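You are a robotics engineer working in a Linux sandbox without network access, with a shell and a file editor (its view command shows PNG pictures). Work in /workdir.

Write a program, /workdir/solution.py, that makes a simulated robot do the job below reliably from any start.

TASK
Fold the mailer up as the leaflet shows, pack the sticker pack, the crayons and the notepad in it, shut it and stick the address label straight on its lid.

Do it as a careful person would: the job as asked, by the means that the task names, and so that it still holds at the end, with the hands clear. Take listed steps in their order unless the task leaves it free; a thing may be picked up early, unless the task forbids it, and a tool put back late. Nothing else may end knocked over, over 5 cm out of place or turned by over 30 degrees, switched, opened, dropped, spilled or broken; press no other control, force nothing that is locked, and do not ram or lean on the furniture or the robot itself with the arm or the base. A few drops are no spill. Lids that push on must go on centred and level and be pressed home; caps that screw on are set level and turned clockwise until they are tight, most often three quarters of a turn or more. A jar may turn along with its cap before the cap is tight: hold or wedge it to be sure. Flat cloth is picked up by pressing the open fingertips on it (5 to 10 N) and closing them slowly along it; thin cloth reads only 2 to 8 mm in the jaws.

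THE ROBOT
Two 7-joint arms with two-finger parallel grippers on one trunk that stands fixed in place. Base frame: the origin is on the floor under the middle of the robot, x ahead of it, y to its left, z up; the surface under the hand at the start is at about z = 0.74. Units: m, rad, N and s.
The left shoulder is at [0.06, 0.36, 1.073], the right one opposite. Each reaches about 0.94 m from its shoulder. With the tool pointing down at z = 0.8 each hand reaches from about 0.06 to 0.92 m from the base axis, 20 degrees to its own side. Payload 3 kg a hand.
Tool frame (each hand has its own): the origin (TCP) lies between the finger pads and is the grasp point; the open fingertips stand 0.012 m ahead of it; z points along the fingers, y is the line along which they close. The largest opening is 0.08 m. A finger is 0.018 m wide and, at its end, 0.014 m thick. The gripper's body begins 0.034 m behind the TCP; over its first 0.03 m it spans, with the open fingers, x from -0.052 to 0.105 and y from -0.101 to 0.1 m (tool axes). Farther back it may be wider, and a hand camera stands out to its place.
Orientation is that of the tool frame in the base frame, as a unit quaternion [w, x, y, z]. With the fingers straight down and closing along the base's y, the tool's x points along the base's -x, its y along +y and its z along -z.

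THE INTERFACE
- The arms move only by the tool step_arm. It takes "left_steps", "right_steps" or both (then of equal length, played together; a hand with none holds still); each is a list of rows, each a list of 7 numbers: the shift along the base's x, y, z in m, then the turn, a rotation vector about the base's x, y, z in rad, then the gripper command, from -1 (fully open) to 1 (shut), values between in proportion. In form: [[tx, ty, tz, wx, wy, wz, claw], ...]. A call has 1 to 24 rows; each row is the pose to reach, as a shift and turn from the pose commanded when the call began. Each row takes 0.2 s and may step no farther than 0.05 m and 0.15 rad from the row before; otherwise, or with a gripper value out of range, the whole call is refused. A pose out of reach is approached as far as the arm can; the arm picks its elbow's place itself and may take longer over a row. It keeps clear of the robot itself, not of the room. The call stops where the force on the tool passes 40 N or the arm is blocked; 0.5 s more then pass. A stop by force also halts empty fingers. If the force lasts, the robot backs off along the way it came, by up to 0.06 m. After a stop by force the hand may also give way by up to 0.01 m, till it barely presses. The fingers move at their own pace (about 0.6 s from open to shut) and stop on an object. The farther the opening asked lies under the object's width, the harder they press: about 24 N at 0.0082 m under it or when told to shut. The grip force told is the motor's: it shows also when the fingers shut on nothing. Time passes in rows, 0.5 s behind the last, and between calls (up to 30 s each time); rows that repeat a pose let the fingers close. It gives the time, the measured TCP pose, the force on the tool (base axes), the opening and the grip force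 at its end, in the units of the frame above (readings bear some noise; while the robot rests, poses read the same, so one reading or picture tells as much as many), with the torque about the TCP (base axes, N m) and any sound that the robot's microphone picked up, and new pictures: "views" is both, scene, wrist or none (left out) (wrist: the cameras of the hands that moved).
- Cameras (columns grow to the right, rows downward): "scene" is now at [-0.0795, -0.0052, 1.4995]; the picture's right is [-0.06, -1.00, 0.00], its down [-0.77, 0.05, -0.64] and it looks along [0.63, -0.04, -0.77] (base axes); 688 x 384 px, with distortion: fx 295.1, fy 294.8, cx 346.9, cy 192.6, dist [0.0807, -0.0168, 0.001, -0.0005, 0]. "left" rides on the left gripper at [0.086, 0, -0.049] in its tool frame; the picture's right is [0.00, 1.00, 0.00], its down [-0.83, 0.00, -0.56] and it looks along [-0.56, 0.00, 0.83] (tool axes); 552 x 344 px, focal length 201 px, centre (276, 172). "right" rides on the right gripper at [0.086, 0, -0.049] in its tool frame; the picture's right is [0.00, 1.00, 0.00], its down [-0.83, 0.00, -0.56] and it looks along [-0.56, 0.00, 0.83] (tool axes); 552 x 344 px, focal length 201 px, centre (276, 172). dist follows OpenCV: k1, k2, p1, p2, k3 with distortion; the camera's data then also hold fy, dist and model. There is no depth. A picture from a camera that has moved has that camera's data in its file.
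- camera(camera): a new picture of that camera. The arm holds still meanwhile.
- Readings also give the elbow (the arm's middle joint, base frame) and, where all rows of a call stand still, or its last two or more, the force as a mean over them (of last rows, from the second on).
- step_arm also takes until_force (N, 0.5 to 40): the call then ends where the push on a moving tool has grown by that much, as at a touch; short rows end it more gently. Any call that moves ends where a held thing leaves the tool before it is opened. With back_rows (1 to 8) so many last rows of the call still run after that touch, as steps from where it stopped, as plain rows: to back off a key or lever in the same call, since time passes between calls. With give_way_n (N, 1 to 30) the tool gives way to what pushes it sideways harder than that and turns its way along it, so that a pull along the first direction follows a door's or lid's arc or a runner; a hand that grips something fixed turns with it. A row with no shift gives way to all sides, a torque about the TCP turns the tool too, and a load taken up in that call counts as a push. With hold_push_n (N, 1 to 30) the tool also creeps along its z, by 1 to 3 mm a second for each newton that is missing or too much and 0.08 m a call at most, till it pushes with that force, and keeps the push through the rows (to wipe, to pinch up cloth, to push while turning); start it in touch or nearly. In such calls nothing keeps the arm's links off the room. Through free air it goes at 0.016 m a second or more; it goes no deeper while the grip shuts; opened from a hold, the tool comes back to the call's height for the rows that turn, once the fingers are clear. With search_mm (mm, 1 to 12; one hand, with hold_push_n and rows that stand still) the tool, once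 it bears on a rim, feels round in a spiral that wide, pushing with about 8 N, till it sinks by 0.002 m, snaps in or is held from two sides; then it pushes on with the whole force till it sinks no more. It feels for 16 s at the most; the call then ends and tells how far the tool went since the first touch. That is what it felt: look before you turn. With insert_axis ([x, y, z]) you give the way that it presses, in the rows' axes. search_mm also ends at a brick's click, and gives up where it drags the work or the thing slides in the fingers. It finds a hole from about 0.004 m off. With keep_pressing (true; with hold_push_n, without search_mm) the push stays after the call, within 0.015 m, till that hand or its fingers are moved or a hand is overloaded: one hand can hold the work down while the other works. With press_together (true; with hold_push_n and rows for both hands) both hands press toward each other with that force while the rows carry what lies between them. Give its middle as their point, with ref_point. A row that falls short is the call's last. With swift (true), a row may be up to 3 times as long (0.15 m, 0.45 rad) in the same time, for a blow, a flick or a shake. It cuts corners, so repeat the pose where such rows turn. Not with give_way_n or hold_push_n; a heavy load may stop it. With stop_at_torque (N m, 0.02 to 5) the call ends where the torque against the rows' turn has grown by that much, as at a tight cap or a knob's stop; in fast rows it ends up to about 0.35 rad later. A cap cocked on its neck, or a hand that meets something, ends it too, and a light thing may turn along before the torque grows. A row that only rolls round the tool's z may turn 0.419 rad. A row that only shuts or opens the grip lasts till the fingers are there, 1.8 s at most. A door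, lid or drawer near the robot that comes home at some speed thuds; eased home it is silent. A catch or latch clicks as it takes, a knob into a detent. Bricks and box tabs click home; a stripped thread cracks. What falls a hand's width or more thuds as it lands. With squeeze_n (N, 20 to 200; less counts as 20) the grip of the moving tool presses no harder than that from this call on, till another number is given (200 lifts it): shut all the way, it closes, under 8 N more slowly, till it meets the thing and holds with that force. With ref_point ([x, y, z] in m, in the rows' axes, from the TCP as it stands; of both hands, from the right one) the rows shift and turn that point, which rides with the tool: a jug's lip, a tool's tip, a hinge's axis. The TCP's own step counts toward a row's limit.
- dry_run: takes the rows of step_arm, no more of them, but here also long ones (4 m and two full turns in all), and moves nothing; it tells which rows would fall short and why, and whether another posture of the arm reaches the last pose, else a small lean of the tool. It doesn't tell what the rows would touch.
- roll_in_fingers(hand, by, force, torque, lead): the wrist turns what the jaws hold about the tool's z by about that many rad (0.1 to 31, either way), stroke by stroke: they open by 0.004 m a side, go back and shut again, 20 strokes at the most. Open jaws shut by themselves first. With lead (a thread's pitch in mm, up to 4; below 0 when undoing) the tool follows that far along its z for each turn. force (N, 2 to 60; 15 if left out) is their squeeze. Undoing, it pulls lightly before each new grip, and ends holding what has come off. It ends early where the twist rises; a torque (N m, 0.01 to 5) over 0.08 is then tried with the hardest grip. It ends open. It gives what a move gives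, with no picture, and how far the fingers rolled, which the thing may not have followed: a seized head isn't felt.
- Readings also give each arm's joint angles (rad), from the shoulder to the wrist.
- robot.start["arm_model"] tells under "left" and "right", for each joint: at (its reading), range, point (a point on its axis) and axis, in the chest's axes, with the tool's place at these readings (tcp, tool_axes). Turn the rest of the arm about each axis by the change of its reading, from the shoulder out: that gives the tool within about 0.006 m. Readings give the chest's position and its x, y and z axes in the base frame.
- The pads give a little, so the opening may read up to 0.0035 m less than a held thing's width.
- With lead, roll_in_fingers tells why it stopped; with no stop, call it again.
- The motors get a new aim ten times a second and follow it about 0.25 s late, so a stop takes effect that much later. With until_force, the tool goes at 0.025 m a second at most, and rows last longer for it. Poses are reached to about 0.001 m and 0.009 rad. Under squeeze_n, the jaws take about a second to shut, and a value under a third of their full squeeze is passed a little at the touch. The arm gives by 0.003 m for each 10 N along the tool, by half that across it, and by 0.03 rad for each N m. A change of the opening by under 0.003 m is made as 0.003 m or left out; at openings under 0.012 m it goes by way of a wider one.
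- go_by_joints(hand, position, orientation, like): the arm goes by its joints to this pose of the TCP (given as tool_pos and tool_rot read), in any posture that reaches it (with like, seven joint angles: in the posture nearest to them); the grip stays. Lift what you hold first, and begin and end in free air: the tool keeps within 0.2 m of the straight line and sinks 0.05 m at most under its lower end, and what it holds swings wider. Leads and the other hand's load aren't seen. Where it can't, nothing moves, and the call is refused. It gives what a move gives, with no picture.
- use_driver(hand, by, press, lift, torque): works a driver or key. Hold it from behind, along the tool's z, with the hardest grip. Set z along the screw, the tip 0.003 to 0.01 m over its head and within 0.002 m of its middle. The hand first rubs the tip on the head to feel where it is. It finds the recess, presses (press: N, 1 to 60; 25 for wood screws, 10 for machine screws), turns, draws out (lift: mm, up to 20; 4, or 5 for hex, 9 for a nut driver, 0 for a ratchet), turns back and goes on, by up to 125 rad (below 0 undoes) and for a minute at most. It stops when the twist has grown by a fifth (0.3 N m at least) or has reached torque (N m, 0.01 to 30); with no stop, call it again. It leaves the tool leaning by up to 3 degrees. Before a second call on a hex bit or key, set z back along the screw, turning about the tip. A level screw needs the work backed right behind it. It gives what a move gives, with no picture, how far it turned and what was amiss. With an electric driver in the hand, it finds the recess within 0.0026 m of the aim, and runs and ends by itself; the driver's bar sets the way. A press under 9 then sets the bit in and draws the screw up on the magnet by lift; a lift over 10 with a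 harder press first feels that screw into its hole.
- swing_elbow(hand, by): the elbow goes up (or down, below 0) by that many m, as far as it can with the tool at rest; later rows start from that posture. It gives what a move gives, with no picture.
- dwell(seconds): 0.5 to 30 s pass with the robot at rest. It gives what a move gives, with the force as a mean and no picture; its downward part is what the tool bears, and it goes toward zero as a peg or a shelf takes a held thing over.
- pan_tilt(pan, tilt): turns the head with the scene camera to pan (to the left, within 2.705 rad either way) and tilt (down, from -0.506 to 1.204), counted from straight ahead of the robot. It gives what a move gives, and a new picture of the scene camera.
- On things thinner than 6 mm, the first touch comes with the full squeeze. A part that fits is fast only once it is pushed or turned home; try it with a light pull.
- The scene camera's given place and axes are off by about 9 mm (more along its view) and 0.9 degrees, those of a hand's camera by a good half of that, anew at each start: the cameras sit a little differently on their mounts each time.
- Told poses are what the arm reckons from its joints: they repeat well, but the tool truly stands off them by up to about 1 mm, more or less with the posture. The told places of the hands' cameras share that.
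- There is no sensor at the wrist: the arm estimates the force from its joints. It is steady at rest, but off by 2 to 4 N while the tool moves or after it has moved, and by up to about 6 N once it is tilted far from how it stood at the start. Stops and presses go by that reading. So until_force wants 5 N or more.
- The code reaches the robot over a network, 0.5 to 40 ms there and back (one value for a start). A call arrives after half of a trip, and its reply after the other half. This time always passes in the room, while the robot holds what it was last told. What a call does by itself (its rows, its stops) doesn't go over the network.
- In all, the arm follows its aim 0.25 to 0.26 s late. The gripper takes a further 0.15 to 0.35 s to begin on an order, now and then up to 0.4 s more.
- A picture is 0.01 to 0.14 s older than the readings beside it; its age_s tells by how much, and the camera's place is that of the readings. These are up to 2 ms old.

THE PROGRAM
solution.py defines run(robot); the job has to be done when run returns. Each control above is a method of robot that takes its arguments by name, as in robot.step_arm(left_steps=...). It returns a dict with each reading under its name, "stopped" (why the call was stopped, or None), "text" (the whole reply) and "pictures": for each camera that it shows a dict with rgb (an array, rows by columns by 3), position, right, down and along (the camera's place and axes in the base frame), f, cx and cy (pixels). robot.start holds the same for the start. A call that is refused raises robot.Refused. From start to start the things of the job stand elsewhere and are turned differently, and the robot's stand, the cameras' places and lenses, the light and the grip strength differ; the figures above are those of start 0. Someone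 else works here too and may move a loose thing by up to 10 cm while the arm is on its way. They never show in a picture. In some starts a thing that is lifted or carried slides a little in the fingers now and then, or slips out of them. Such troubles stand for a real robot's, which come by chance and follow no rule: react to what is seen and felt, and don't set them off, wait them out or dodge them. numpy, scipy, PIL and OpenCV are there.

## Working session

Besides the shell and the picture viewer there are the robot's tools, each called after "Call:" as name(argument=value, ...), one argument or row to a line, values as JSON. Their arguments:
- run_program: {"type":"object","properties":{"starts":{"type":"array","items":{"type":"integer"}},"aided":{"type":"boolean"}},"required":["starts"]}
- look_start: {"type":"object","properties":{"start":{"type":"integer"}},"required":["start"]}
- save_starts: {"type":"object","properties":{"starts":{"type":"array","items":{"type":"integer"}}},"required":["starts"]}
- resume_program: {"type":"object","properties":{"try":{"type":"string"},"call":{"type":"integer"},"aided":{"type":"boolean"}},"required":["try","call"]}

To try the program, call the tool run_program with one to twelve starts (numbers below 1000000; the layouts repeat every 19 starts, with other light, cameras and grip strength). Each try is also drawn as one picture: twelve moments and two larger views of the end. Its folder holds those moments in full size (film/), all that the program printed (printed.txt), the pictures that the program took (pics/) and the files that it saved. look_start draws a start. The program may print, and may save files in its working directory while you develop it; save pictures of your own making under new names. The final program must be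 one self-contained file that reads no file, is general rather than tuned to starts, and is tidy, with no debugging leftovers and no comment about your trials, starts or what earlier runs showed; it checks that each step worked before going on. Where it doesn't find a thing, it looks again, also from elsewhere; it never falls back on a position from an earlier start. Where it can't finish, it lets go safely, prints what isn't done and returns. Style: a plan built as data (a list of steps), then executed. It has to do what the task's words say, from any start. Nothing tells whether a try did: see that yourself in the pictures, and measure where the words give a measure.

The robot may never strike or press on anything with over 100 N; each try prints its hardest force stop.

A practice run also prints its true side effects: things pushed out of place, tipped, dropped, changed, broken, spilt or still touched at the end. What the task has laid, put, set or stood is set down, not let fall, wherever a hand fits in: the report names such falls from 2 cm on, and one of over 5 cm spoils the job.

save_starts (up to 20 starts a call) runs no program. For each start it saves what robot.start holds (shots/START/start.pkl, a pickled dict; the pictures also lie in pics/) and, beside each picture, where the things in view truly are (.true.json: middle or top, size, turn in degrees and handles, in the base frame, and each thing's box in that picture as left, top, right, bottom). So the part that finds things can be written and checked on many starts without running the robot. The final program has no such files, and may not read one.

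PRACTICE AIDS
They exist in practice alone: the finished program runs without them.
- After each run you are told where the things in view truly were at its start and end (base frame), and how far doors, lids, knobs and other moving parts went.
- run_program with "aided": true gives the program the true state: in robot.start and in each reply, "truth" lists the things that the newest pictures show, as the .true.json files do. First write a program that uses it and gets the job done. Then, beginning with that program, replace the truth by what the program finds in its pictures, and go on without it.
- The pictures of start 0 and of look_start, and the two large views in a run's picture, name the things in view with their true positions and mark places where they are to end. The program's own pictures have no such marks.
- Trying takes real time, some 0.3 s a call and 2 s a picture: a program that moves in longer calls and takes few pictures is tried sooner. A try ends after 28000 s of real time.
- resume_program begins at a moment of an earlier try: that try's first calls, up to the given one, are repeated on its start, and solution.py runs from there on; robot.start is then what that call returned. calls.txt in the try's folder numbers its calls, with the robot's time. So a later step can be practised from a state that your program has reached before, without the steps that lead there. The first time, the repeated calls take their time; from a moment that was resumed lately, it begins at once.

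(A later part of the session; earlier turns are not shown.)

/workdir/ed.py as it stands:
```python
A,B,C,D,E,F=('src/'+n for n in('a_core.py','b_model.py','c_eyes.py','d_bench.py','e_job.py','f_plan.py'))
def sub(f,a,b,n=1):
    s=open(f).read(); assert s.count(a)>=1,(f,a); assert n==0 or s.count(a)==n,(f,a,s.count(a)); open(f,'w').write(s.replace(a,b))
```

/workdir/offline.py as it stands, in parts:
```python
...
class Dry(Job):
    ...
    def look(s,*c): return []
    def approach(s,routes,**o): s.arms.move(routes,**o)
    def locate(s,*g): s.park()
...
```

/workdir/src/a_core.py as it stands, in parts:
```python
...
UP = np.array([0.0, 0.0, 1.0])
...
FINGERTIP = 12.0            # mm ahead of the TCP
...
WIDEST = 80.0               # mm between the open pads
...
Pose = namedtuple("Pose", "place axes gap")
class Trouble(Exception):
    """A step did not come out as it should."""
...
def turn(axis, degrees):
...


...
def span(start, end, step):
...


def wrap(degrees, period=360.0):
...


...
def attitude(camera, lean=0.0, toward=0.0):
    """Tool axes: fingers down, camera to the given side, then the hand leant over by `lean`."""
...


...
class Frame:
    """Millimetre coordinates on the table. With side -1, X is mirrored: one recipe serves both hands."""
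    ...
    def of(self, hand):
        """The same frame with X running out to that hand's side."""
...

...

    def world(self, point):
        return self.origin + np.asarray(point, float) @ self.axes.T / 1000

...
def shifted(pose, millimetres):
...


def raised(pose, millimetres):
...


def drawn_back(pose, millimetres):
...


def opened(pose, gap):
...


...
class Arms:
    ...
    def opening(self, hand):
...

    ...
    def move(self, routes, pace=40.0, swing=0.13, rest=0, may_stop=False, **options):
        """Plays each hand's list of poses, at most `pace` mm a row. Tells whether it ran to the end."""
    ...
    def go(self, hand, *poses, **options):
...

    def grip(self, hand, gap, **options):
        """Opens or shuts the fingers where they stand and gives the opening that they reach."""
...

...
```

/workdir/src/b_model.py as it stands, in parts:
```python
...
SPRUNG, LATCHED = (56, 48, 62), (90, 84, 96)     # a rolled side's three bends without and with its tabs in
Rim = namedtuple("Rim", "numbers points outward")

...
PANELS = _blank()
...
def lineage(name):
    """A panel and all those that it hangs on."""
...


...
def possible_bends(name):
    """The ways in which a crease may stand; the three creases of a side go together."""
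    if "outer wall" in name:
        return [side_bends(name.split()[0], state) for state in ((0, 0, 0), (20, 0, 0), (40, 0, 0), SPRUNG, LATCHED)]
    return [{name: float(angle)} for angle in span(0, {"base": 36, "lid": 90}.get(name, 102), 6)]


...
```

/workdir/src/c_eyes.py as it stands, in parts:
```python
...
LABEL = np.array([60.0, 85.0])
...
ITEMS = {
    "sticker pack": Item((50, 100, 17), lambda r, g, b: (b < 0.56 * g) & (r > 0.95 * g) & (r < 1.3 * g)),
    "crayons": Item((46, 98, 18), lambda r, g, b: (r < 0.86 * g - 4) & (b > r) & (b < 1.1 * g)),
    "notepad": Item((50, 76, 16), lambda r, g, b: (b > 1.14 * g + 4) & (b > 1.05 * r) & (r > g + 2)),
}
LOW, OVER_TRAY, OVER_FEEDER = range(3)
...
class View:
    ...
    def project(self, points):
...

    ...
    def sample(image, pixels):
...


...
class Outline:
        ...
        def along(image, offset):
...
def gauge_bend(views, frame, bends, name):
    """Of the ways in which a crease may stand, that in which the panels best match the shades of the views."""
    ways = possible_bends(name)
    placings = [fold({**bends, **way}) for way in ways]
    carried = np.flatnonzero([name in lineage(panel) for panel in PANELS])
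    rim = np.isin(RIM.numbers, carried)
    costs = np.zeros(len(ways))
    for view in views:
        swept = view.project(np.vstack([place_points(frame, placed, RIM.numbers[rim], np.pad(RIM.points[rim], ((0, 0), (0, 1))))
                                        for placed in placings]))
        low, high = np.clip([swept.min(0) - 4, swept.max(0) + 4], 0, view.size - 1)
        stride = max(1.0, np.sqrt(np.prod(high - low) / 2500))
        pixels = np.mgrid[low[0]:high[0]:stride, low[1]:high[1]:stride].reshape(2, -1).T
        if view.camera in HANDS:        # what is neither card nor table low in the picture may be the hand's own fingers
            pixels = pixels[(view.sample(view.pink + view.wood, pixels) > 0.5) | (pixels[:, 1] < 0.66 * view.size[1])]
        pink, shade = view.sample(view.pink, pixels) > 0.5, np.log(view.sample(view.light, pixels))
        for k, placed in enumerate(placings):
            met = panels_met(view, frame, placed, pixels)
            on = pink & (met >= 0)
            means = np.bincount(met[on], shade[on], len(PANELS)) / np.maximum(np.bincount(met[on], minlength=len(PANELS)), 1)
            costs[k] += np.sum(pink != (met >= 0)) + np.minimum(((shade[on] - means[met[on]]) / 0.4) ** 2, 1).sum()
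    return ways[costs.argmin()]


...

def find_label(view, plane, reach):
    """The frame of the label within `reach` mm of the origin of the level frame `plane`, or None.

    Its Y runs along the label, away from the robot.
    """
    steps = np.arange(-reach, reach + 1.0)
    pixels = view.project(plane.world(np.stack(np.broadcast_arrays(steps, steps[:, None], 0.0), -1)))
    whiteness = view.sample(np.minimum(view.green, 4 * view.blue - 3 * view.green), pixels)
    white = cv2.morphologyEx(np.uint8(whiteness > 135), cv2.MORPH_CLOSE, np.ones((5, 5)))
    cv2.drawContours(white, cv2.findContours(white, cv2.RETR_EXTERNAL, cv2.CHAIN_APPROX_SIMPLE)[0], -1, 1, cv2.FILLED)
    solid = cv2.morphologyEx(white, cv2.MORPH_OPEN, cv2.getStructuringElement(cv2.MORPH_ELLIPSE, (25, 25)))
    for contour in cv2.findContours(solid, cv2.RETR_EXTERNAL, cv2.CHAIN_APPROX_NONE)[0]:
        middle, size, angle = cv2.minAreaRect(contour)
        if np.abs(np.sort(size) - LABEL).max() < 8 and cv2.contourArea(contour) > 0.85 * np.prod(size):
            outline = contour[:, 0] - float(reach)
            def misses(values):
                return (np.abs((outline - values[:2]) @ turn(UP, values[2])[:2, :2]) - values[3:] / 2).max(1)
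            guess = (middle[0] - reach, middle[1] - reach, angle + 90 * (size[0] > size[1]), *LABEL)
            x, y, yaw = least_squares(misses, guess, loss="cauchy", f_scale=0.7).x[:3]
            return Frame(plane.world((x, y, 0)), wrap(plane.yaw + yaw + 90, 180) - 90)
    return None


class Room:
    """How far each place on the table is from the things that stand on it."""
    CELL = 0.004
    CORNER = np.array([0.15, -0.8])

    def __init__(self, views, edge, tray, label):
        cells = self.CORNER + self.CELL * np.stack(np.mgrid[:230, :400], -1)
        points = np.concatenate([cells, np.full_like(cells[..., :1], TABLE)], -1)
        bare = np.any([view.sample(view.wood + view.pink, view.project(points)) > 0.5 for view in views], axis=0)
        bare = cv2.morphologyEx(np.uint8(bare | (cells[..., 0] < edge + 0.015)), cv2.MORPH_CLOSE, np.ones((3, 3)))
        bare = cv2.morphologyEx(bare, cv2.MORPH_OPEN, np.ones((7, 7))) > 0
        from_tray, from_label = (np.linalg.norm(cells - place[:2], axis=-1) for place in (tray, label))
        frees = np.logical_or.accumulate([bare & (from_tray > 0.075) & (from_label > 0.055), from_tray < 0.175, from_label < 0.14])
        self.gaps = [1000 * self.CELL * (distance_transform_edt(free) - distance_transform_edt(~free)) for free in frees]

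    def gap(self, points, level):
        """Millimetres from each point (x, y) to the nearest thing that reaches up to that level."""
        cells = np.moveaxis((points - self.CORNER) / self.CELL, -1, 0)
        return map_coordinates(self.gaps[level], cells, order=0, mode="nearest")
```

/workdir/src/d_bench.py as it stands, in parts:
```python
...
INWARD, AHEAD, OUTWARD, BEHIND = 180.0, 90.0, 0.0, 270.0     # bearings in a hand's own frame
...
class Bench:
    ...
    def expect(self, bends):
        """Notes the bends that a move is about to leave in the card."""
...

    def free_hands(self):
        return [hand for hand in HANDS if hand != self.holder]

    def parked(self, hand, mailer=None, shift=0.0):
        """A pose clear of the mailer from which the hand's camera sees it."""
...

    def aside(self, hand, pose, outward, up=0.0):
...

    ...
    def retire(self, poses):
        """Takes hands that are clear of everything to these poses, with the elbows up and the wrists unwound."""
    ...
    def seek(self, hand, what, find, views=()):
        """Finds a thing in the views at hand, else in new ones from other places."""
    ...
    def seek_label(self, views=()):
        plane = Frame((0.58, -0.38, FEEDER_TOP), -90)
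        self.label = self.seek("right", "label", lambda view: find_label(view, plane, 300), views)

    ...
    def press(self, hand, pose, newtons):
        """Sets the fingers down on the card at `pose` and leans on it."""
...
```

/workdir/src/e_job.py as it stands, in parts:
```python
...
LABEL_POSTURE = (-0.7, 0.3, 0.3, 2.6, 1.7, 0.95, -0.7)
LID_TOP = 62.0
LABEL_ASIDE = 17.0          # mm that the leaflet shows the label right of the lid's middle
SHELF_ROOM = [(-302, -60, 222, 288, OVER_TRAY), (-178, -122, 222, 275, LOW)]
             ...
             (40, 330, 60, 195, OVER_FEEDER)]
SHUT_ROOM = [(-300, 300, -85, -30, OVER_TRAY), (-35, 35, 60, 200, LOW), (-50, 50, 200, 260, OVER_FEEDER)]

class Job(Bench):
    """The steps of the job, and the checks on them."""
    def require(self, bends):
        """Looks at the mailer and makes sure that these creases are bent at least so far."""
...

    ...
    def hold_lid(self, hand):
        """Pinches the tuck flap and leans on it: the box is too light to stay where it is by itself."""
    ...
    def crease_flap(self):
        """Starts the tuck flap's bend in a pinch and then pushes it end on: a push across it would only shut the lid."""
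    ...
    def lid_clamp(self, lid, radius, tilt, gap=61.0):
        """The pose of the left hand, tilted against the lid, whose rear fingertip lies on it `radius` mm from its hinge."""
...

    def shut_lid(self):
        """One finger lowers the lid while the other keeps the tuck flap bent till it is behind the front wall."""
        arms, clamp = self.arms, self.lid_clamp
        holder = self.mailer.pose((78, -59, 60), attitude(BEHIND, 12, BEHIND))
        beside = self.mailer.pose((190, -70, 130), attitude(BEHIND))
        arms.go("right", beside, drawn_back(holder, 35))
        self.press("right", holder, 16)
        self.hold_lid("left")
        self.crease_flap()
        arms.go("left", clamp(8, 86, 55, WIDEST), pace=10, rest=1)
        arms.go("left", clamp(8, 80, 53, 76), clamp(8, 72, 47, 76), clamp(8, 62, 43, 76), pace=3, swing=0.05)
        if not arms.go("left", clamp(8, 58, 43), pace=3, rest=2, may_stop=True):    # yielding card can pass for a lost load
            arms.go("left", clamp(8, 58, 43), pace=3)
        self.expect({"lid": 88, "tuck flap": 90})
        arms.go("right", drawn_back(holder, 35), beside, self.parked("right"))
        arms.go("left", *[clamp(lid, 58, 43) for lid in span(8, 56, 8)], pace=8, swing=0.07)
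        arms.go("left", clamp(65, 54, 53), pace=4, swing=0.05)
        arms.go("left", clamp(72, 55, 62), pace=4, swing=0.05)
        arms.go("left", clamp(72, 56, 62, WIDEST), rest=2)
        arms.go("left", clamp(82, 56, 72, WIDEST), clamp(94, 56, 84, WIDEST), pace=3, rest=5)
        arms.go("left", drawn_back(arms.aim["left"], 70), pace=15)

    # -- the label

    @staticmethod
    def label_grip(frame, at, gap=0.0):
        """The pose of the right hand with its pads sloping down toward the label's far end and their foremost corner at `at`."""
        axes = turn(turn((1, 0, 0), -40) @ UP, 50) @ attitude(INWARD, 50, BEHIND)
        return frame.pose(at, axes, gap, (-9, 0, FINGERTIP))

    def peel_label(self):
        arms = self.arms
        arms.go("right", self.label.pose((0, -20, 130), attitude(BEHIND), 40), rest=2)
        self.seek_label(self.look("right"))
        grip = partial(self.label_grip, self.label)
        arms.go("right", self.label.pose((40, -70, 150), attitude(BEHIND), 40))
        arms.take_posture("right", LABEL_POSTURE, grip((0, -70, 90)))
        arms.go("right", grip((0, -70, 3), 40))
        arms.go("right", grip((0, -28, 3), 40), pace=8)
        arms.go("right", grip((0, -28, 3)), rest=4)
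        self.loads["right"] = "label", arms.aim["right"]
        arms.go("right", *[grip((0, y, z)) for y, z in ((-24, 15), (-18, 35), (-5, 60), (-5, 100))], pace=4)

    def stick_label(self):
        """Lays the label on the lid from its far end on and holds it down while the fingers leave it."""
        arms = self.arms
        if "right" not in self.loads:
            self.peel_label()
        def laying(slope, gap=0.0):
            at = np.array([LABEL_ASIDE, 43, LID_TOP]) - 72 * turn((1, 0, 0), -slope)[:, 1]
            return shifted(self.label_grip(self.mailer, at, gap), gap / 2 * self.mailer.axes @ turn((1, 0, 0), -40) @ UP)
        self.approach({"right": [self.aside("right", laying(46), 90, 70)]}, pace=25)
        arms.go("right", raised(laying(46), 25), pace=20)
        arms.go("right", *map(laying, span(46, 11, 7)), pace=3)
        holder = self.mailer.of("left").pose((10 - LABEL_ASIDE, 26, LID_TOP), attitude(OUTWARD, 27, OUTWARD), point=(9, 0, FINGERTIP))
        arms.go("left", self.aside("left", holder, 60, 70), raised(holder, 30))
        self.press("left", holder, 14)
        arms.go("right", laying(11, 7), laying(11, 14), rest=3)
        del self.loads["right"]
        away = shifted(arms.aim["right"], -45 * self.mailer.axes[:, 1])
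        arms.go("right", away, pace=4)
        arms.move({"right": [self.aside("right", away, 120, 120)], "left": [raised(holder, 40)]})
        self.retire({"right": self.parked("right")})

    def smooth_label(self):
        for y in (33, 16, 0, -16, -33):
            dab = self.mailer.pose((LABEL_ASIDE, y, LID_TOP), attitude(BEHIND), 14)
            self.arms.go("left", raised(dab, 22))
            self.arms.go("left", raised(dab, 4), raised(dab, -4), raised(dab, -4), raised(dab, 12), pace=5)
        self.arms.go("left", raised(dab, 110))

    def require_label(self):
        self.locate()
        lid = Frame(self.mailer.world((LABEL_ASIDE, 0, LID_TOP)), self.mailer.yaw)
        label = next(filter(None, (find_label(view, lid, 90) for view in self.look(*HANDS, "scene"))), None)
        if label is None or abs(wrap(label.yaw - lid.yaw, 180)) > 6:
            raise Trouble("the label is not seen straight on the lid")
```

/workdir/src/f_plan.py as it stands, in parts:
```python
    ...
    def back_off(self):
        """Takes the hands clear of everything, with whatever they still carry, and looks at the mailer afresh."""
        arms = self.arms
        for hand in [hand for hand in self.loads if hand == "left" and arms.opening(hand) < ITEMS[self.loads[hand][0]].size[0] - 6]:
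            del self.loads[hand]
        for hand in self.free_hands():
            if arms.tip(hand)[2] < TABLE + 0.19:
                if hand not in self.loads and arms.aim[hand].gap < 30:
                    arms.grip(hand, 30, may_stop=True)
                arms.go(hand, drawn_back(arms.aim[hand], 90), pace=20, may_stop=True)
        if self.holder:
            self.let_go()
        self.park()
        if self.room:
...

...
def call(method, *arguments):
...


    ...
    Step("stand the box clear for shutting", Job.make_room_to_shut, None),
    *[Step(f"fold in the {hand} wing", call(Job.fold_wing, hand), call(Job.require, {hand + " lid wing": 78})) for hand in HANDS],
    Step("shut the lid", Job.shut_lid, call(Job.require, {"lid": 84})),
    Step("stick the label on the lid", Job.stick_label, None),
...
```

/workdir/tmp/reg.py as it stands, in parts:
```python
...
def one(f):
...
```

```bash
cd /workdir && cat runs/05[36]*/full.txt runs/066*/full.txt | grep -oE ' o0\.[0-9] g[0-9]+' | sort | uniq -c; sed -n 30,200p offline.py; cat tmp/s.py tmp/t.py tmp/all.sh
```

```text
     37  o0.0 g18
     68  o0.0 g19
     12  o0.0 g20
     41  o0.0 g21
      9  o0.0 g22
     14  o0.0 g24
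      2  o0.0 g25
     40  o0.0 g26
     16  o0.0 g27
      8  o0.0 g29
      9  o0.0 g30
      3  o0.0 g31
     22  o0.0 g32
     15  o0.0 g33
     10  o0.3 g24
class Dry(Job):
    def __init__(s,start):
        s.no=start; s.T,obst=layout(start); s.fake=model.Fake(start,obst); s.fake.edge=EDGE[start]; s.obst=obst
        Job.__init__(s,s.fake); s.fake.chains=s.arms.chains; s.edge=EDGE[start]; m=s.T['mailer']; s.mailer=Frame([*m['centre'][:2],.74],m['yaw'])
        s.hide=(); s.fake.extra=lambda:[b for b in panel_boxes(s.mailer,s.bends) if b[0][2:] not in s.hide]; s.places=[]; s.op=''
        for name in ('slide','take_hold','carry','let_go','fold_back_ear','fold_front_ear','raise_side','square_back_wall','roll_side','pick_item','locate'):
            def wrapped(*a,_f=getattr(s,name),_n=name,**k):
                old=s.fake.tag; s.fake.tag=s.op+'>'+_n
                if _n in('slide','carry'): s.places.append(f'{a[0].origin[0]:.2f},{a[0].origin[1]:.2f},{wrap(a[0].yaw+90):.0f}'); extra=s.fake.extra; s.fake.extra=None
                r=_f(*a,**k); s.fake.tag=old
                if _n in('slide','carry'): s.fake.extra=extra
                if _n=='slide': s.mailer=a[0]
                if _n=='fold_back_ear' and s.bends['back wall']<86: s.bends['back wall']=72
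                return r
            setattr(s,name,wrapped)
    def look(s,*c): return []
    def approach(s,routes,**o): s.arms.move(routes,**o)
    def locate(s,*g): s.park()
    def seek_item(s,name,views=()): t=s.T[name]; s.items[name]=Frame([*t['centre'][:2],t['centre'][2]+t['size'][2]/2],t['yaw']-90)
    def seek_label(s,views=()): t=s.T['address label']; s.label=Frame(t['centre'],t['yaw'])
    def require_packed(s,name): s.arms.go("left", s.item_grip(s.mailer, (-260, -50, 120), WIDEST)); s.locate()
    def require_label(s): s.locate()
    def survey(s):
        s.retire({h:s.lookout(h,0) for h in HANDS}); square=Frame(s.mailer.origin,-90)
        for at,camera in (((140,-70,240),-60),((140,30,180),10)): s.arms.move({h:[square.of(h).pose(at,attitude(camera),WIDEST)] for h in HANDS},rest=2)
        for n in ITEMS: s.seek_item(n)
        s.seek_label(); s.room=TrueRoom(s.obst,s.edge)
        for f in glob.glob(f'runs/05[2-9]_start{s.no}/state01.pkl')+glob.glob(f'runs/05[45]_start{s.no}/stateEND.pkl')+glob.glob(f'runs/06*_start{s.no}/state01.pkl'): s.room.gaps=[g.astype(float) for g in pickle.loads(zlib.decompress(open(f,'rb').read()))['gaps']]
    def play(s,plan,first=0):
        for k,step in enumerate(plan,first):
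            s.op=s.fake.tag=f'{k}'; (s.survey if k==0 else lambda:step.action(s))()
            if step.check: step.check(s)
PLAN=[p._replace(check=call(lambda j,n=p.what[9:]:j.require_packed(n))) if p.what.startswith('pack') else p._replace(check=lambda j:j.locate()) if p.check in (Job.locate,Job.require_label) else p for p in PLAN] if globals().get('DRY') else PLAN
def swung(pose,deg,h='right'):
    """joints for pose with the elbow swung outward by about deg"""
    a=model.Arm(h); q,e=a.ik(pose.place,pose.axes,np.array(ELBOWS_UP),100)
    def ang(q):
        P=a.fk(q)[2]; u=P[4]-P[1]; u/=np.linalg.norm(u); up=UP-u*u[2]; up/=np.linalg.norm(up); out=np.cross(u,up)*SIDE[h]
        return np.degrees(np.arctan2((P[3]-P[1])@out,(P[3]-P[1])@up))
    for i in range(400):
        d=deg-ang(q)
        if abs(d)<.5: break
        t,T,P,A=a.fk(q); J=np.vstack([np.cross(A,t-P).T,A.T]); n=np.linalg.svd(J)[2][-1]
        n*=np.sign((ang(q+1e-3*n)-ang(q))*d); q,e=a.ik(pose.place,pose.axes,q+n*min(.05,abs(d)/100),3)
    return q,a.fk(q)[2][3]
# dry run of the late steps only, from a given place: s.py start x y yaw first last
DRY=1
exec(open('offline.py').read())
first,last=map(int,sys.argv[1:3])
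for spec in sys.argv[3:]:
    s,x,y,yaw=map(float,spec.split(','))
    d=Dry(int(s)); d.survey(); d.mailer=Frame((x,y,TABLE),yaw-90)
    d.bends={'back wall':90,'front wall':90,'lid':2,**side_bends('left',LATCHED),**side_bends('right',LATCHED),**{f'{h} {e} ear':90 for h in HANDS for e in('front','back')}}
    if first>14: d.bends.update({'left lid wing':88,'right lid wing':88})
    if first>15: d.bends.update({'lid':90,'tuck flap':90})
    d.park(); d.fake.worst={}; t0=d.fake.t
    # the wing that is being pushed, and the lid that is being lowered, move along
    d.hide=('left lid wing','right lid wing') if first<15 else ('left lid wing','right lid wing','lid','tuck flap')
    try: d.play(PLAN[first:last+1],first)
    except Trouble as t: print('TROUBLE',t)
    print('==',spec,f'{d.fake.t-t0:.0f}s'); print('\n'.join('   '+l for l in d.fake.report(dict(reach=8,arms=25,table=8,room=10,mailer=10,elbow=130))))
DRY=1
exec(open('offline.py').read())
import time
for s in map(int,sys.argv[1:]):
    d=Dry(s); t0=time.time()
    def g(_f=d.fake.go_by_joints,d=d,**k):
        t=d.fake.tag; d.fake.tag=t+'>J'; r=_f(**k); d.fake.tag=t; return r
    d.fake.go_by_joints=g
    try: d.play(PLAN)
    except Trouble as t: print('TROUBLE',d.fake.tag,t)
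    print('==',s,f'edge {d.edge} sim {d.fake.t:.0f}s real {time.time()-t0:.0f}s',' | '.join(d.places))
    for k,v in list(d.fake.worst.items()):
        if k[0].endswith('>J') and k[1] in('mailer','room','arms','table'): d.fake.worst[k]=(v[0]-20,v[1]); continue
        if 'finger/tray' in v[1] or ('cap/m tuck' in v[1] and v[0]>-10) or (k[1]=='mailer' and (v[0]>-2 or k[0] in ('3','13','14'))) or (k[1]=='room' and 'finger/feeder' in v[1] and k[0]=='15'): del d.fake.worst[k]
    print('\n'.join('   '+l for l in d.fake.report(dict(reach=-1,arms=-3,table=4,room=4,mailer=0,elbow=110))))
cd /workdir; (python3 tmp/t.py 0 1 2 3 4 5 6 7 8 > tmp/o_a.txt 2>&1 & python3 tmp/t.py 9 10 11 12 13 14 15 16 17 18 > tmp/o_b.txt 2>&1; wait); cat tmp/o_a.txt tmp/o_b.txt
```

```bash
cd /workdir && cp src/e_job.py tmp/e_job_066.py && python3 - <<'E'
exec(open('ed.py').read())
# frames that slope
sub(A,'''    def world(self, point):
        return self.origin + np.asarray''','''    def sloped(self, degrees):
        """The frame with its Y running downhill by that much."""
        frame = Frame(self.origin, self.yaw, self.side)
        frame.axes = self.axes @ turn((1, 0, 0), -degrees)
        return frame

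    def world(self, point):
        return self.origin + np.asarray''')
# joint gauge of lid and flap
sub(B,'''    """The ways in which a crease may stand; the three creases of a side go together."""
''','''    """The ways in which a crease may stand; the three creases of a side go together, and so do lid and tuck flap."""
    if name == "tuck flap":
        return [{"lid": float(lid), name: flap} for lid in span(0, 72, 6) for flap in (0.0, 55.0)] + [dict(SHUT)]
''')
sub(B,'''Rim = namedtuple''','''SHUT = {"lid": 90.0, "tuck flap": 90.0}
Rim = namedtuple''')
sub(C,'''    carried = np.flatnonzero([name in lineage(panel) for panel in PANELS])''','''    carried = np.flatnonzero([bool(ways[0].keys() & lineage(panel)) for panel in PANELS])''')
s=open(C).read(); a=s.index('def find_label'); b=s.index('class Room')
s=s[:a]+'''def find_label(view, plane, reach, shade):
    """Where the label lies within `reach` mm of the origin of the frame `plane`: X, Y and its turn from Y. Else None.

    It is taken to be brighter than `shade`.
    """
    steps = np.arange(-reach, reach + 1.0)
    pixels = view.project(plane.world(np.stack(np.broadcast_arrays(steps, steps[:, None], 0.0), -1)))
    whiteness = view.sample(np.minimum(view.green, 4 * view.blue - 3 * view.green) * (1 - view.pink), pixels)
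    white = cv2.morphologyEx(np.uint8(whiteness > shade), cv2.MORPH_CLOSE, np.ones((5, 5)))
    cv2.drawContours(white, cv2.findContours(white, cv2.RETR_EXTERNAL, cv2.CHAIN_APPROX_SIMPLE)[0], -1, 1, cv2.FILLED)
    solid = cv2.morphologyEx(white, cv2.MORPH_OPEN, cv2.getStructuringElement(cv2.MORPH_ELLIPSE, (25, 25)))
    for contour in cv2.findContours(solid, cv2.RETR_EXTERNAL, cv2.CHAIN_APPROX_NONE)[0]:
        middle, size, angle = cv2.minAreaRect(contour)
        if np.abs(np.sort(size) - LABEL).max() < 8 and cv2.contourArea(contour) > 0.8 * np.prod(size):
            outline = contour[:, 0] - float(reach)
            def misses(values):
                return (np.abs((outline - values[:2]) @ turn(UP, values[2])[:2, :2]) - values[3:] / 2).max(1)
            guess = (middle[0] - reach, middle[1] - reach, angle + 90 * (size[0] > size[1]), *LABEL)
            x, y, angle = least_squares(misses, guess, loss="cauchy", f_scale=0.7).x[:3]
            return x, y, wrap(angle, 180)
    return None


'''+s[b:]
open(C,'w').write(s)
sub(D,'''        self.label = self.seek("right", "label", lambda view: find_label(view, plane, 300), views)''',
'''        x, y, angle = self.seek("right", "label", lambda view: find_label(view, plane, 300, 135), views)
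        self.label = Frame(plane.world((x, y, 0)), plane.yaw + angle)''')
sub(E,'LID_TOP = 62.0\n','LID_TOP = 59.5              # mm above the table\nLABEL_DROOP = 46.0          # degrees that the label slopes down from the fingers\n')
sub(E,'''SHUT_ROOM = [(-300, 300, -85, -30, OVER_TRAY), (-35, 35, 60, 200, LOW), (-50, 50, 200, 260, OVER_FEEDER)]''',
'''SHUT_ROOM = [(-300, 300, -85, -30, OVER_TRAY), (-110, 20, 110, 235, OVER_FEEDER), (40, 160, -170, -60, OVER_TRAY)]''')
s=open(E).read(); a=s.index('    def shut_lid'); b=s.index('    # -- the label')
s=s[:a]+'''    def clamp_lid(self, lid):
        """Closes the left hand in till the lid lies on its rear finger and the bent tuck flap on its front one."""
        arms, clamp = self.arms, partial(self.lid_clamp, lid)
        arms.go("left", clamp(86, 55, WIDEST), pace=10, rest=1)
        arms.go("left", clamp(80, 53, 76), clamp(72, 47, 76), clamp(62, 43, 76), pace=3, swing=0.05)
        if not arms.go("left", clamp(58, 43), pace=3, rest=2, may_stop=True):    # yielding card can pass for a lost load
            arms.go("left", clamp(58, 43), pace=3)

    def clamp_upright_lid(self):
        """Bends the tuck flap and clamps the lid, while the right hand holds the box down by its front wall."""
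        arms = self.arms
        holder = self.mailer.pose((78, -59, 60), attitude(BEHIND, 12, BEHIND))
        beside = self.mailer.pose((190, -70, 130), attitude(BEHIND))
        self.approach({"right": [beside]})
        arms.go("right", drawn_back(holder, 35))
        self.press("right", holder, 16)
        if self.bends.get("tuck flap", 0) < 35:
            self.hold_lid("left")
            self.crease_flap()
        else:
            arms.go("left", raised(arms.aim["left"], 90), drawn_back(self.lid_clamp(8, 86, 55, WIDEST), 70))
        self.clamp_lid(8)
        arms.go("right", drawn_back(holder, 35), beside, self.parked("right"))

    def shut_lid(self):
        """One finger lowers the lid while the other keeps the tuck flap bent till it is behind the front wall."""
        arms, clamp, lid = self.arms, self.lid_clamp, self.bends["lid"]
        if lid < 25:
            lid = 8
            self.clamp_upright_lid()
        elif lid < 70:
            lid = min(lid, 50)
            self.approach({"left": [drawn_back(clamp(lid, 86, 55, WIDEST), 70)]})
            self.clamp_lid(lid)
        else:
            self.approach({"left": [drawn_back(clamp(72, 56, 62, WIDEST), 70)]})
        self.expect(SHUT)
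        if lid < 70:
            arms.go("left", *[clamp(angle, 58, 43) for angle in span(lid, 56, 8)], pace=8, swing=0.07)
            arms.go("left", clamp(65, 54, 53), clamp(72, 55, 62), pace=4, swing=0.05)
        arms.go("left", clamp(72, 56, 62, WIDEST), pace=15, rest=2)
        arms.go("left", clamp(82, 56, 72, WIDEST), clamp(94, 56, 84, WIDEST), pace=3, rest=5)
        arms.go("left", drawn_back(arms.aim["left"], 70), pace=15)

'''+s[b:]
a=s.index('        self.loads["right"] = "label"')
s=s[:a]+'''        self.loads["right"] = "label", arms.aim["right"]
        arms.go("right", *[grip((0, y, z)) for y, z in ((-24, 15), (-18, 35), (-5, 60), (-5, 100))], pace=4)
        if not self.still_holds("right"):
            raise Trouble("the label is not between the fingers")

    def sight_label(self, plane, lookouts):
        """Finds the label in that plane over the lid with the left hand's camera."""
        for pose in lookouts:
            self.arms.go("left", pose, rest=2)
            found = find_label(self.look("left")[0], plane, 75, 45)
            if found:
                return found
        return None

    def straightened(self, pose, plane):
        """The right hand's pose, changed so that the label that it holds comes to lie as the frame `plane`."""
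        lookouts = [self.mailer.of("left").pose((x, y, 200), attitude(INWARD, 34, OUTWARD), WIDEST) for x, y in ((65, 40), (85, 65))]
        x, y, angle = self.sight_label(plane, lookouts) or (0, 0, 0)
        rotation = turn(plane.axes[:, 2], -angle)
        return Pose(plane.origin + rotation @ (pose.place - plane.world((x, y, 0))), rotation @ pose.axes, pose.gap)

    def stick_label(self):
        """Lays the label on the lid from its far end on and holds it down while the fingers leave it."""
        arms = self.arms
        if "right" not in self.loads:
            self.peel_label()
        def corner(slope):
            return np.array([LABEL_ASIDE, 44, LID_TOP]) - 71 * turn((1, 0, 0), -slope)[:, 1]
        def laying(slope, gap=0.0):
            way = corner(slope) - shown + gap / 2 * turn((1, 0, 0), -40) @ UP
            return opened(shifted(held, self.mailer.axes @ way), gap)
        shown = corner(LABEL_DROOP) + 20 * UP
        held = self.label_grip(self.mailer, shown)
        self.approach({"right": [self.aside("right", held, 90, 50)]}, pace=25)
        arms.go("right", held, pace=20)
        plane = Frame(self.mailer.world(shown + 28 * turn((1, 0, 0), -LABEL_DROOP)[:, 1]), self.mailer.yaw)
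        held = self.straightened(held, plane.sloped(LABEL_DROOP))
        if not self.still_holds("right"):
            raise Trouble("the label has slipped out of the fingers")
        holder = self.mailer.of("left").pose((10 - LABEL_ASIDE, 26, LID_TOP), attitude(OUTWARD, 27, OUTWARD), point=(9, 0, FINGERTIP))
        arms.go("left", self.aside("left", arms.aim["left"], 70), self.aside("left", holder, 90, 90))
        arms.go("right", held, *map(laying, span(LABEL_DROOP, 12, 7)), pace=3)
        arms.go("left", raised(holder, 30))
        self.press("left", holder, 12)
        arms.go("right", laying(12, 7), laying(12, 14), rest=3)
        del self.loads["right"]
        away = shifted(arms.aim["right"], -45 * self.mailer.axes[:, 1])
        arms.go("right", away, pace=4)
        arms.move({"right": [self.aside("right", away, 120, 120)], "left": [raised(holder, 40)]})
        self.retire({"right": self.parked("right")})

    def smooth_label(self):
        """Dabs the whole label down, from its middle to its ends; a stroke would drag the light box along."""
        for gap in (0, 28, 56):
            for x in (0, -20, 20):
                dab = self.mailer.of("left").pose((x - LABEL_ASIDE, 0, LID_TOP - gap / 40), attitude(OUTWARD), gap)
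                self.arms.go("left", raised(dab, 14), rest=1)
                self.press("left", dab, 12)
                self.arms.go("left", raised(dab, 14))
        self.arms.go("left", raised(dab, 90))

    def require_label(self):
        lid = Frame(self.mailer.world((LABEL_ASIDE, 0, LID_TOP)), self.mailer.yaw)
        found = self.sight_label(lid, [lid.of("left").pose((x, 0, 130), attitude(OUTWARD), WIDEST) for x in (10, 50, 90)])
        self.require({"tuck flap": 80, "lid": 84})
        if not found:
            raise Trouble("the label is not seen on the lid")
        if abs(wrap(lid.yaw + found[2] - self.mailer.yaw)) > 6:
            raise Trouble("the label is not straight")

'''
open(E,'w').write(s)
sub(D,'''    def free_hands(self):''','''    def still_holds(self, hand):
        """Whether a hand has kept its load; one that is gone is forgotten."""
        name = self.loads[hand][0]
        if self.arms.opening(hand) < (ITEMS[name].size[0] - 6 if name in ITEMS else 0.15):
            del self.loads[hand]
        return hand in self.loads

    def free_hands(self):''')
sub(F,'''        for hand in [hand for hand in self.loads if hand == "left" and arms.opening(hand) < ITEMS[self.loads[hand][0]].size[0] - 6]:
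            del self.loads[hand]
''','''        for hand in list(self.loads):
            self.still_holds(hand)
''')
sub(F,'TABLE + 0.19:','TABLE + 0.23:')
sub(F,'{hand + " lid wing": 78}','{hand + " lid wing": 70}')
sub(F,'call(Job.require, {"lid": 84})','call(Job.require, {"tuck flap": 80, "lid": 84})')
sub('offline.py','''    def require_label(s): s.locate()''','''    def sight_label(s,plane,lookouts):
        for p in lookouts: s.arms.go('left',p,rest=2)
        return 0,0,0
    def still_holds(s,h): return True''')
sub('offline.py','''p._replace(check=lambda j:j.locate()) if p.check in (Job.locate,Job.require_label) else p''','''p._replace(check=lambda j:j.locate()) if p.check is Job.locate else p''')
E
python3 tmp/reg.py 059 06[015]; python3 tmp/s.py 15 17 0,.47,0,0
```

```text
059_start0 13c 0.94 LLW:104/84 BW:88/? L:14/?
059_start0 14c 0.97 RLW:82/83 BW:89/? L:12/?
059_start0 16c 0.96 L:56/? TF:2/? BW:90/?
060_start0 13c 0.92 LLW:104/84 BW:88/? L:14/?
060_start0 14c 0.96 RLW:82/83 BW:89/? L:13/?
060_start0 15c 0.23 TF:55/? BW:95/? L:-6/?
061_start0 13c 0.94 LLW:104/84 BW:87/? L:14/?
061_start0 14c 0.96 RLW:82/83 BW:89/? L:13/?
061_start0 15c 0.96 TF:59/? BW:89/? L:22/?
065_start0 15c 0.95 L:89/91 TF:90/? BW:89/?
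== 0,.47,0,0 155s
   15: arms 12 (slab/slab)
   16: reach 3 (r j5), arms 2 (slab/finger), room -6 (r finger/feeder), mailer 4 (r box/m right wall top)
```

```bash
cd /workdir && cat tmp/s1.py; sed -n 1,200p model.py
```

```text
DRY=1
exec(open('offline.py').read())
first,last=map(int,sys.argv[1:3]); s,x,y,yaw=map(float,sys.argv[3].split(',')); hand=sys.argv[4]
d=Dry(int(s)); d.survey(); d.mailer=Frame((x,y,TABLE),yaw-90); f=d.fake
d.bends={'back wall':90,'front wall':90,'lid':2,**side_bends('left',LATCHED),**side_bends('right',LATCHED),**{f'{h} {e} ear':90 for h in HANDS for e in('front','back')}}
if first>14: d.bends.update({'left lid wing':88,'right lid wing':88})
if first>15: d.bends.update({'lid':90,'tuck flap':90})
d.park(); d.hide=('left lid wing','right lid wing') if first<15 else ('left lid wing','right lid wing','lid','tuck flap')
for name in ('step_arm','go_by_joints','swing_elbow'):
    def w(_f=getattr(f,name),_n=name,**k):
        q0=f.arm[hand].q.copy(); f.worst={}; r=_f(**k)
        if np.abs(q0-f.arm[hand].q).max()>.02:
            print(f.tag,_n[:4],np.round(f.arm[hand].q,1),f'sw {f.chains[hand].swing(f.arm[hand].q):.0f} ey {r[hand+"_elbow"][1]:.2f}',np.round(d.mailer.local(f.p[hand])),' '.join(f.report(dict(reach=8,arms=25,table=8,room=10,mailer=10,elbow=130))))
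        return r
    setattr(f,name,w)
d.play(PLAN[first:last+1],first)
"""Offline stand-in for the robot: kinematics and clearances only."""
import numpy as np, pickle
from scipy.spatial.transform import Rotation as Rot
START=pickle.load(open('/workdir/shots/0/start.pkl','rb'))
CH=np.array([0,0,1.073])
def rodr(a,t):
    K=np.array([[0,-a[2],a[1]],[a[2],0,-a[0]],[-a[1],a[0],0]]); return np.eye(3)+np.sin(t)*K+(1-np.cos(t))*K@K
class Arm:
    def __init__(s,h):
        m=START['arm_model'][h]; s.h=h
        s.q0=np.array(m['at']); s.lim=np.array(m['range']); s.P=np.array(m['point'])+CH
        s.A=np.array(m['axis']); s.A/=np.linalg.norm(s.A,axis=1)[:,None]
        s.t=np.array(m['tcp'])+CH; s.T=Rot.from_matrix(np.array(m['tool_axes']).T).as_matrix(); s.q=s.q0.copy()
    def fk(s,q):
        R=np.eye(3); d=np.zeros(3); P=[];A=[]
        for i in range(7):
            p=R@s.P[i]+d; a=R@s.A[i]; P.append(p);A.append(a)
            Q=rodr(a,q[i]-s.q0[i]); R=Q@R; d=Q@(d-p)+p
        return R@s.t+d,R@s.T,np.array(P),np.array(A)
    def ik(s,p,R,q=None,n=40):
        q=(s.q if q is None else q).copy()
        for it in range(n):
            t,T,P,A=s.fk(q); e=np.r_[p-t,0.3*Rot.from_matrix(R@T.T).as_rotvec()]
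            J=np.vstack([np.cross(A,t-P).T,0.3*A.T])
            lo=q-s.lim[:,0]; hi=s.lim[:,1]-q
            push=np.clip(0.25-lo,0,1)-np.clip(0.25-hi,0,1)
            if np.linalg.norm(e)<2e-4 and it>=3: break
            w=np.ones(7)
            for k in range(3):
                Jw=J*w; Ji=Jw.T@np.linalg.inv(Jw@Jw.T+1e-5*np.eye(6))
                dq=w*(Ji@e)+(w*((np.eye(7)-Ji@Jw)@(push*0.4)) if it<6 else 0)
                bad=((q+dq<s.lim[:,0])|(q+dq>s.lim[:,1]))&(w>0)&(np.minimum(lo,hi)<1e-3)
                if not bad.any(): break
                w[bad]=0
            m=np.abs(dq).max()
            q=np.clip(q+dq*min(1,0.25/max(m,1e-9)),s.lim[:,0],s.lim[:,1])
        t,T,P,A=s.fk(q)
        return q,np.linalg.norm(np.r_[p-t,0.3*Rot.from_matrix(R@T.T).as_rotvec()])
    def capsules(s):
        t,T,P,A=s.fk(s.q); z=T[:,2]; tip=t+0.012*z
        y5=A[5]*(1 if s.h=='right' else -1); w=P[4]; f=A[4]*np.sign(A[4]@(w-P[3]))
        e5=w-0.384*f; j7=tip-0.219*z
        return [('upper',P[0],P[2],.075),('elbow',P[3]-.06*A[3],P[3]+.06*A[3],.062),('fore',e5,w-.22*f,.062),
                ('bar',w-.2*f+.04*y5,w+.09*y5,.04),('cap',w+.07*y5,w,.05),('l6',w,j7,.048),('j7',tip-.19*z,tip-.258*z,.045),('l7',tip-.155*z,tip-.16*z,.05)]
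def hand_boxes(w):
    """(name, centre, half) in the tool frame, m"""
    B=[('slab',(0,0,-46),(20,104,12)),('slab',(0,0,-88),(30,104,30)),('box',(-40,0,-73),(12,17,23)),('cam',(97,0,-73),(20,21,22)),('strut',(42,0,-98),(14,6,8)),('strut',(68,0,-86),(14,6,8))]
    for g in (1,-1): B+=[('finger',(0,g*(w/2+7),2),(9,7,10)),('finger',(0,g*(w/2+12),-21),(9,12,13))]
    return [(n,np.array(c)/1000,np.array(h)/1000) for n,c,h in B]
def box_points(c,h):
    g=[np.linspace(-a,a,max(2,int(2*a/0.012)+1)) for a in h]
    P=np.stack(np.meshgrid(*g,indexing='ij'),-1).reshape(-1,3); return c+P[(np.abs(np.abs(P)-h)<1e-9).sum(1)>=1]
_cache={}
def hand_points(w):
    k=int(round(w/4))*4
    if k not in _cache:
        L=[(n,box_points(c,h)) for n,c,h in hand_boxes(k)]
        _cache[k]=(np.vstack([p for n,p in L]),np.concatenate([[n]*len(p) for n,p in L]))
    return _cache[k]
def sd_box(P,c,h):
    d=np.abs(P-c)-h; return np.linalg.norm(np.maximum(d,0),axis=-1)+np.minimum(d.max(-1),0)
def sd_cap(P,a,b,r):
    u=b-a; t=np.clip((P-a)@u/(u@u),0,1); return np.linalg.norm(P-a-t[:,None]*u,axis=1)-r
class Fake:
    class Refused(Exception): pass
    def __init__(s,start=0,obstacles=()):
        st=pickle.load(open(f'/workdir/shots/{start}/start.pkl','rb')); s.start=st
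        s.arm={h:Arm(h) for h in ('left','right')}; s.w={h:80 for h in s.arm}; s.p={};s.R={}
        for h,a in s.arm.items():
            a.q=np.array(st[h+'_joint angles']); s.p[h],s.R[h]=a.fk(a.q)[:2]
        s.obst=list(obstacles)+[('stand',np.array([-.03,0,.64]),np.eye(3),np.array([.2,.6,.1]))]
        s.t=0; s.worst={}; s.tag=''; s.extra=None; s.trace=[]
    def cloud(s,h):
        P,n=hand_points(s.w[h]); P=P@s.R[h].T+s.p[h]; r=np.zeros(len(P)); caps=s.arm[h].capsules()
        C=np.vstack([np.linspace(a,b,6) for _,a,b,_ in caps])
        return np.vstack([P,C]),np.r_[r,np.repeat([c[3] for c in caps],6)],np.r_[n,np.repeat([c[0] for c in caps],6)],caps
    def note(s,kind,v,what):
        k=(s.tag,kind)
        if k not in s.worst or v<s.worst[k][0]: s.worst[k]=(v,what)
    def check(s,moved):
        C={h:s.cloud(h) for h in s.arm}
        P,r,n,_=C['left']; Q=(P-s.p['right'])@s.R['right']
        for name,d in [(m,sd_box(Q,c,h)) for m,c,h in hand_boxes(s.w['right'])]+[(m,sd_cap(P,a,b,q)) for m,a,b,q in C['right'][3]]:
            i=np.argmin(d-r); s.note('arms',1000*(d-r)[i],f'{n[i]}/{name}')
        for h in moved:
            P,r,n,_=C[h]; body=n!='finger'
            on=P[:,0]>s.edge; z=np.where(on&body,P[:,2]-r-.74,1); i=np.argmin(z); s.note('table',1000*z[i],f'{h[0]} {n[i]}')
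            for name,c,R,half in s.obst+(s.extra() if s.extra else []):
                d=sd_box((P-c)@R,0,half)-r
                if name.startswith('m ') and not s.tag.endswith('>J'): d=np.where(body,d,1)
                if name=='stand': d=np.where((n=='upper'),1,d)
                i=np.argmin(d); s.note('mailer' if name.startswith('m ') else 'room',1000*d[i],f'{h[0]} {n[i]}/{name}')
    edge=0.24
    def reply(s):
        r={'stopped':None,'text':'','time':round(s.t,1),'pictures':{}}
        for h in s.arm:
            r[h+'_tool_pos']=s.p[h].copy(); r[h+'_tool_rot']=np.roll(Rot.from_matrix(s.R[h]).as_quat(),1)
            r[h+'_wrist_force']=np.zeros(3); r[h+'_opening']=max(3,s.w[h]+(10 if round(s.w[h],3) in(40,36) else 0))/1000; r[h+'_joint angles']=s.arm[h].q.copy(); r[h+'_elbow']=s.arm[h].fk(s.arm[h].q)[2][3]
        return r
    def step_arm(s,left_steps=None,right_steps=None,**k):
        rows={h:r for h,r in (('left',left_steps),('right',right_steps)) if r}; base={h:(s.p[h],s.R[h]) for h in rows}
        for i in range(len(next(iter(rows.values())))):
            change=False
            for h,r in rows.items():
                if i and r[i]==r[i-1]: continue
                change=True
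                s.p[h]=base[h][0]+r[i][:3]; s.R[h]=Rot.from_rotvec(r[i][3:6]).as_matrix()@base[h][1]; s.w[h]=(1-r[i][6])*40
                a=s.arm[h]; a.q,e=a.ik(s.p[h],s.R[h]); m=np.minimum(a.q-a.lim[:,0],a.lim[:,1]-a.q)
                s.note('reach',np.degrees(m.min()) if e<1e-3 else -1000*e,f'{h[0]} j{m.argmin()+1}')
            if change: s.check(rows); s.note('elbow',640-1000*s.arm['left'].fk(s.arm['left'].q)[2][3][1],'')
            s.t+=.2
        s.t+=.5; return {**s.reply(),'text':'heard: click, click' if k.get('squeeze_n')==20 else ''}
    def go_by_joints(s,hand,position,orientation,like=None):
        a=s.arm[hand]; p=np.array(position); R=Rot.from_quat(np.roll(orientation,-1)).as_matrix()
        q,e=a.ik(p,R,np.array(like),200); q0=a.q.copy()
        for t in np.linspace(0,1,14)[1:]:
            a.q=q0+(q-q0)*t; s.p[hand],s.R[hand]=a.fk(a.q)[:2]; s.check([hand])
        s.p[hand],s.R[hand]=p,R; s.t+=3; return s.reply()
    def swing_elbow(s,hand,by):
        a=s.arm[hand]; c=s.chains[hand]
        if abs(c.swing(a.q))>10: a.q=swung(a,c,10*np.sign(c.swing(a.q)))
        s.t+=2; s.swings=getattr(s,'swings',0)+1; return s.reply()
    def dwell(s,seconds): s.t+=seconds; return s.reply()
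    def report(s,limits=dict(reach=3,arms=15,table=6,room=10,mailer=3,elbow=160),everything=False):
        out=[]
        for tag in dict.fromkeys(k[0] for k in s.worst):
            L=[f'{k[1]} {v[0]:.0f} ({v[1]})' for k,v in s.worst.items() if k[0]==tag and (everything or v[0]<limits[k[1]])]
            if L: out.append(f'{tag}: '+', '.join(L))
        return out
def swung(a,c,deg):
    q=a.q.copy(); p,R=a.fk(q)[:2]
    for i in range(200):
        d=deg-c.swing(q)
        if abs(d)<.7: break
        t,T,P,A=a.fk(q); n=np.linalg.svd(np.vstack([np.cross(A,t-P).T,A.T]))[2][-1]
        n*=np.sign((c.swing(q+1e-3*n)-c.swing(q))*d); q2=q+n*.03
        if np.any((q2<a.lim[:,0]+.03)|(q2>a.lim[:,1]-.03)): break
        q=q2
    return a.ik(p,R,q)[0]
```

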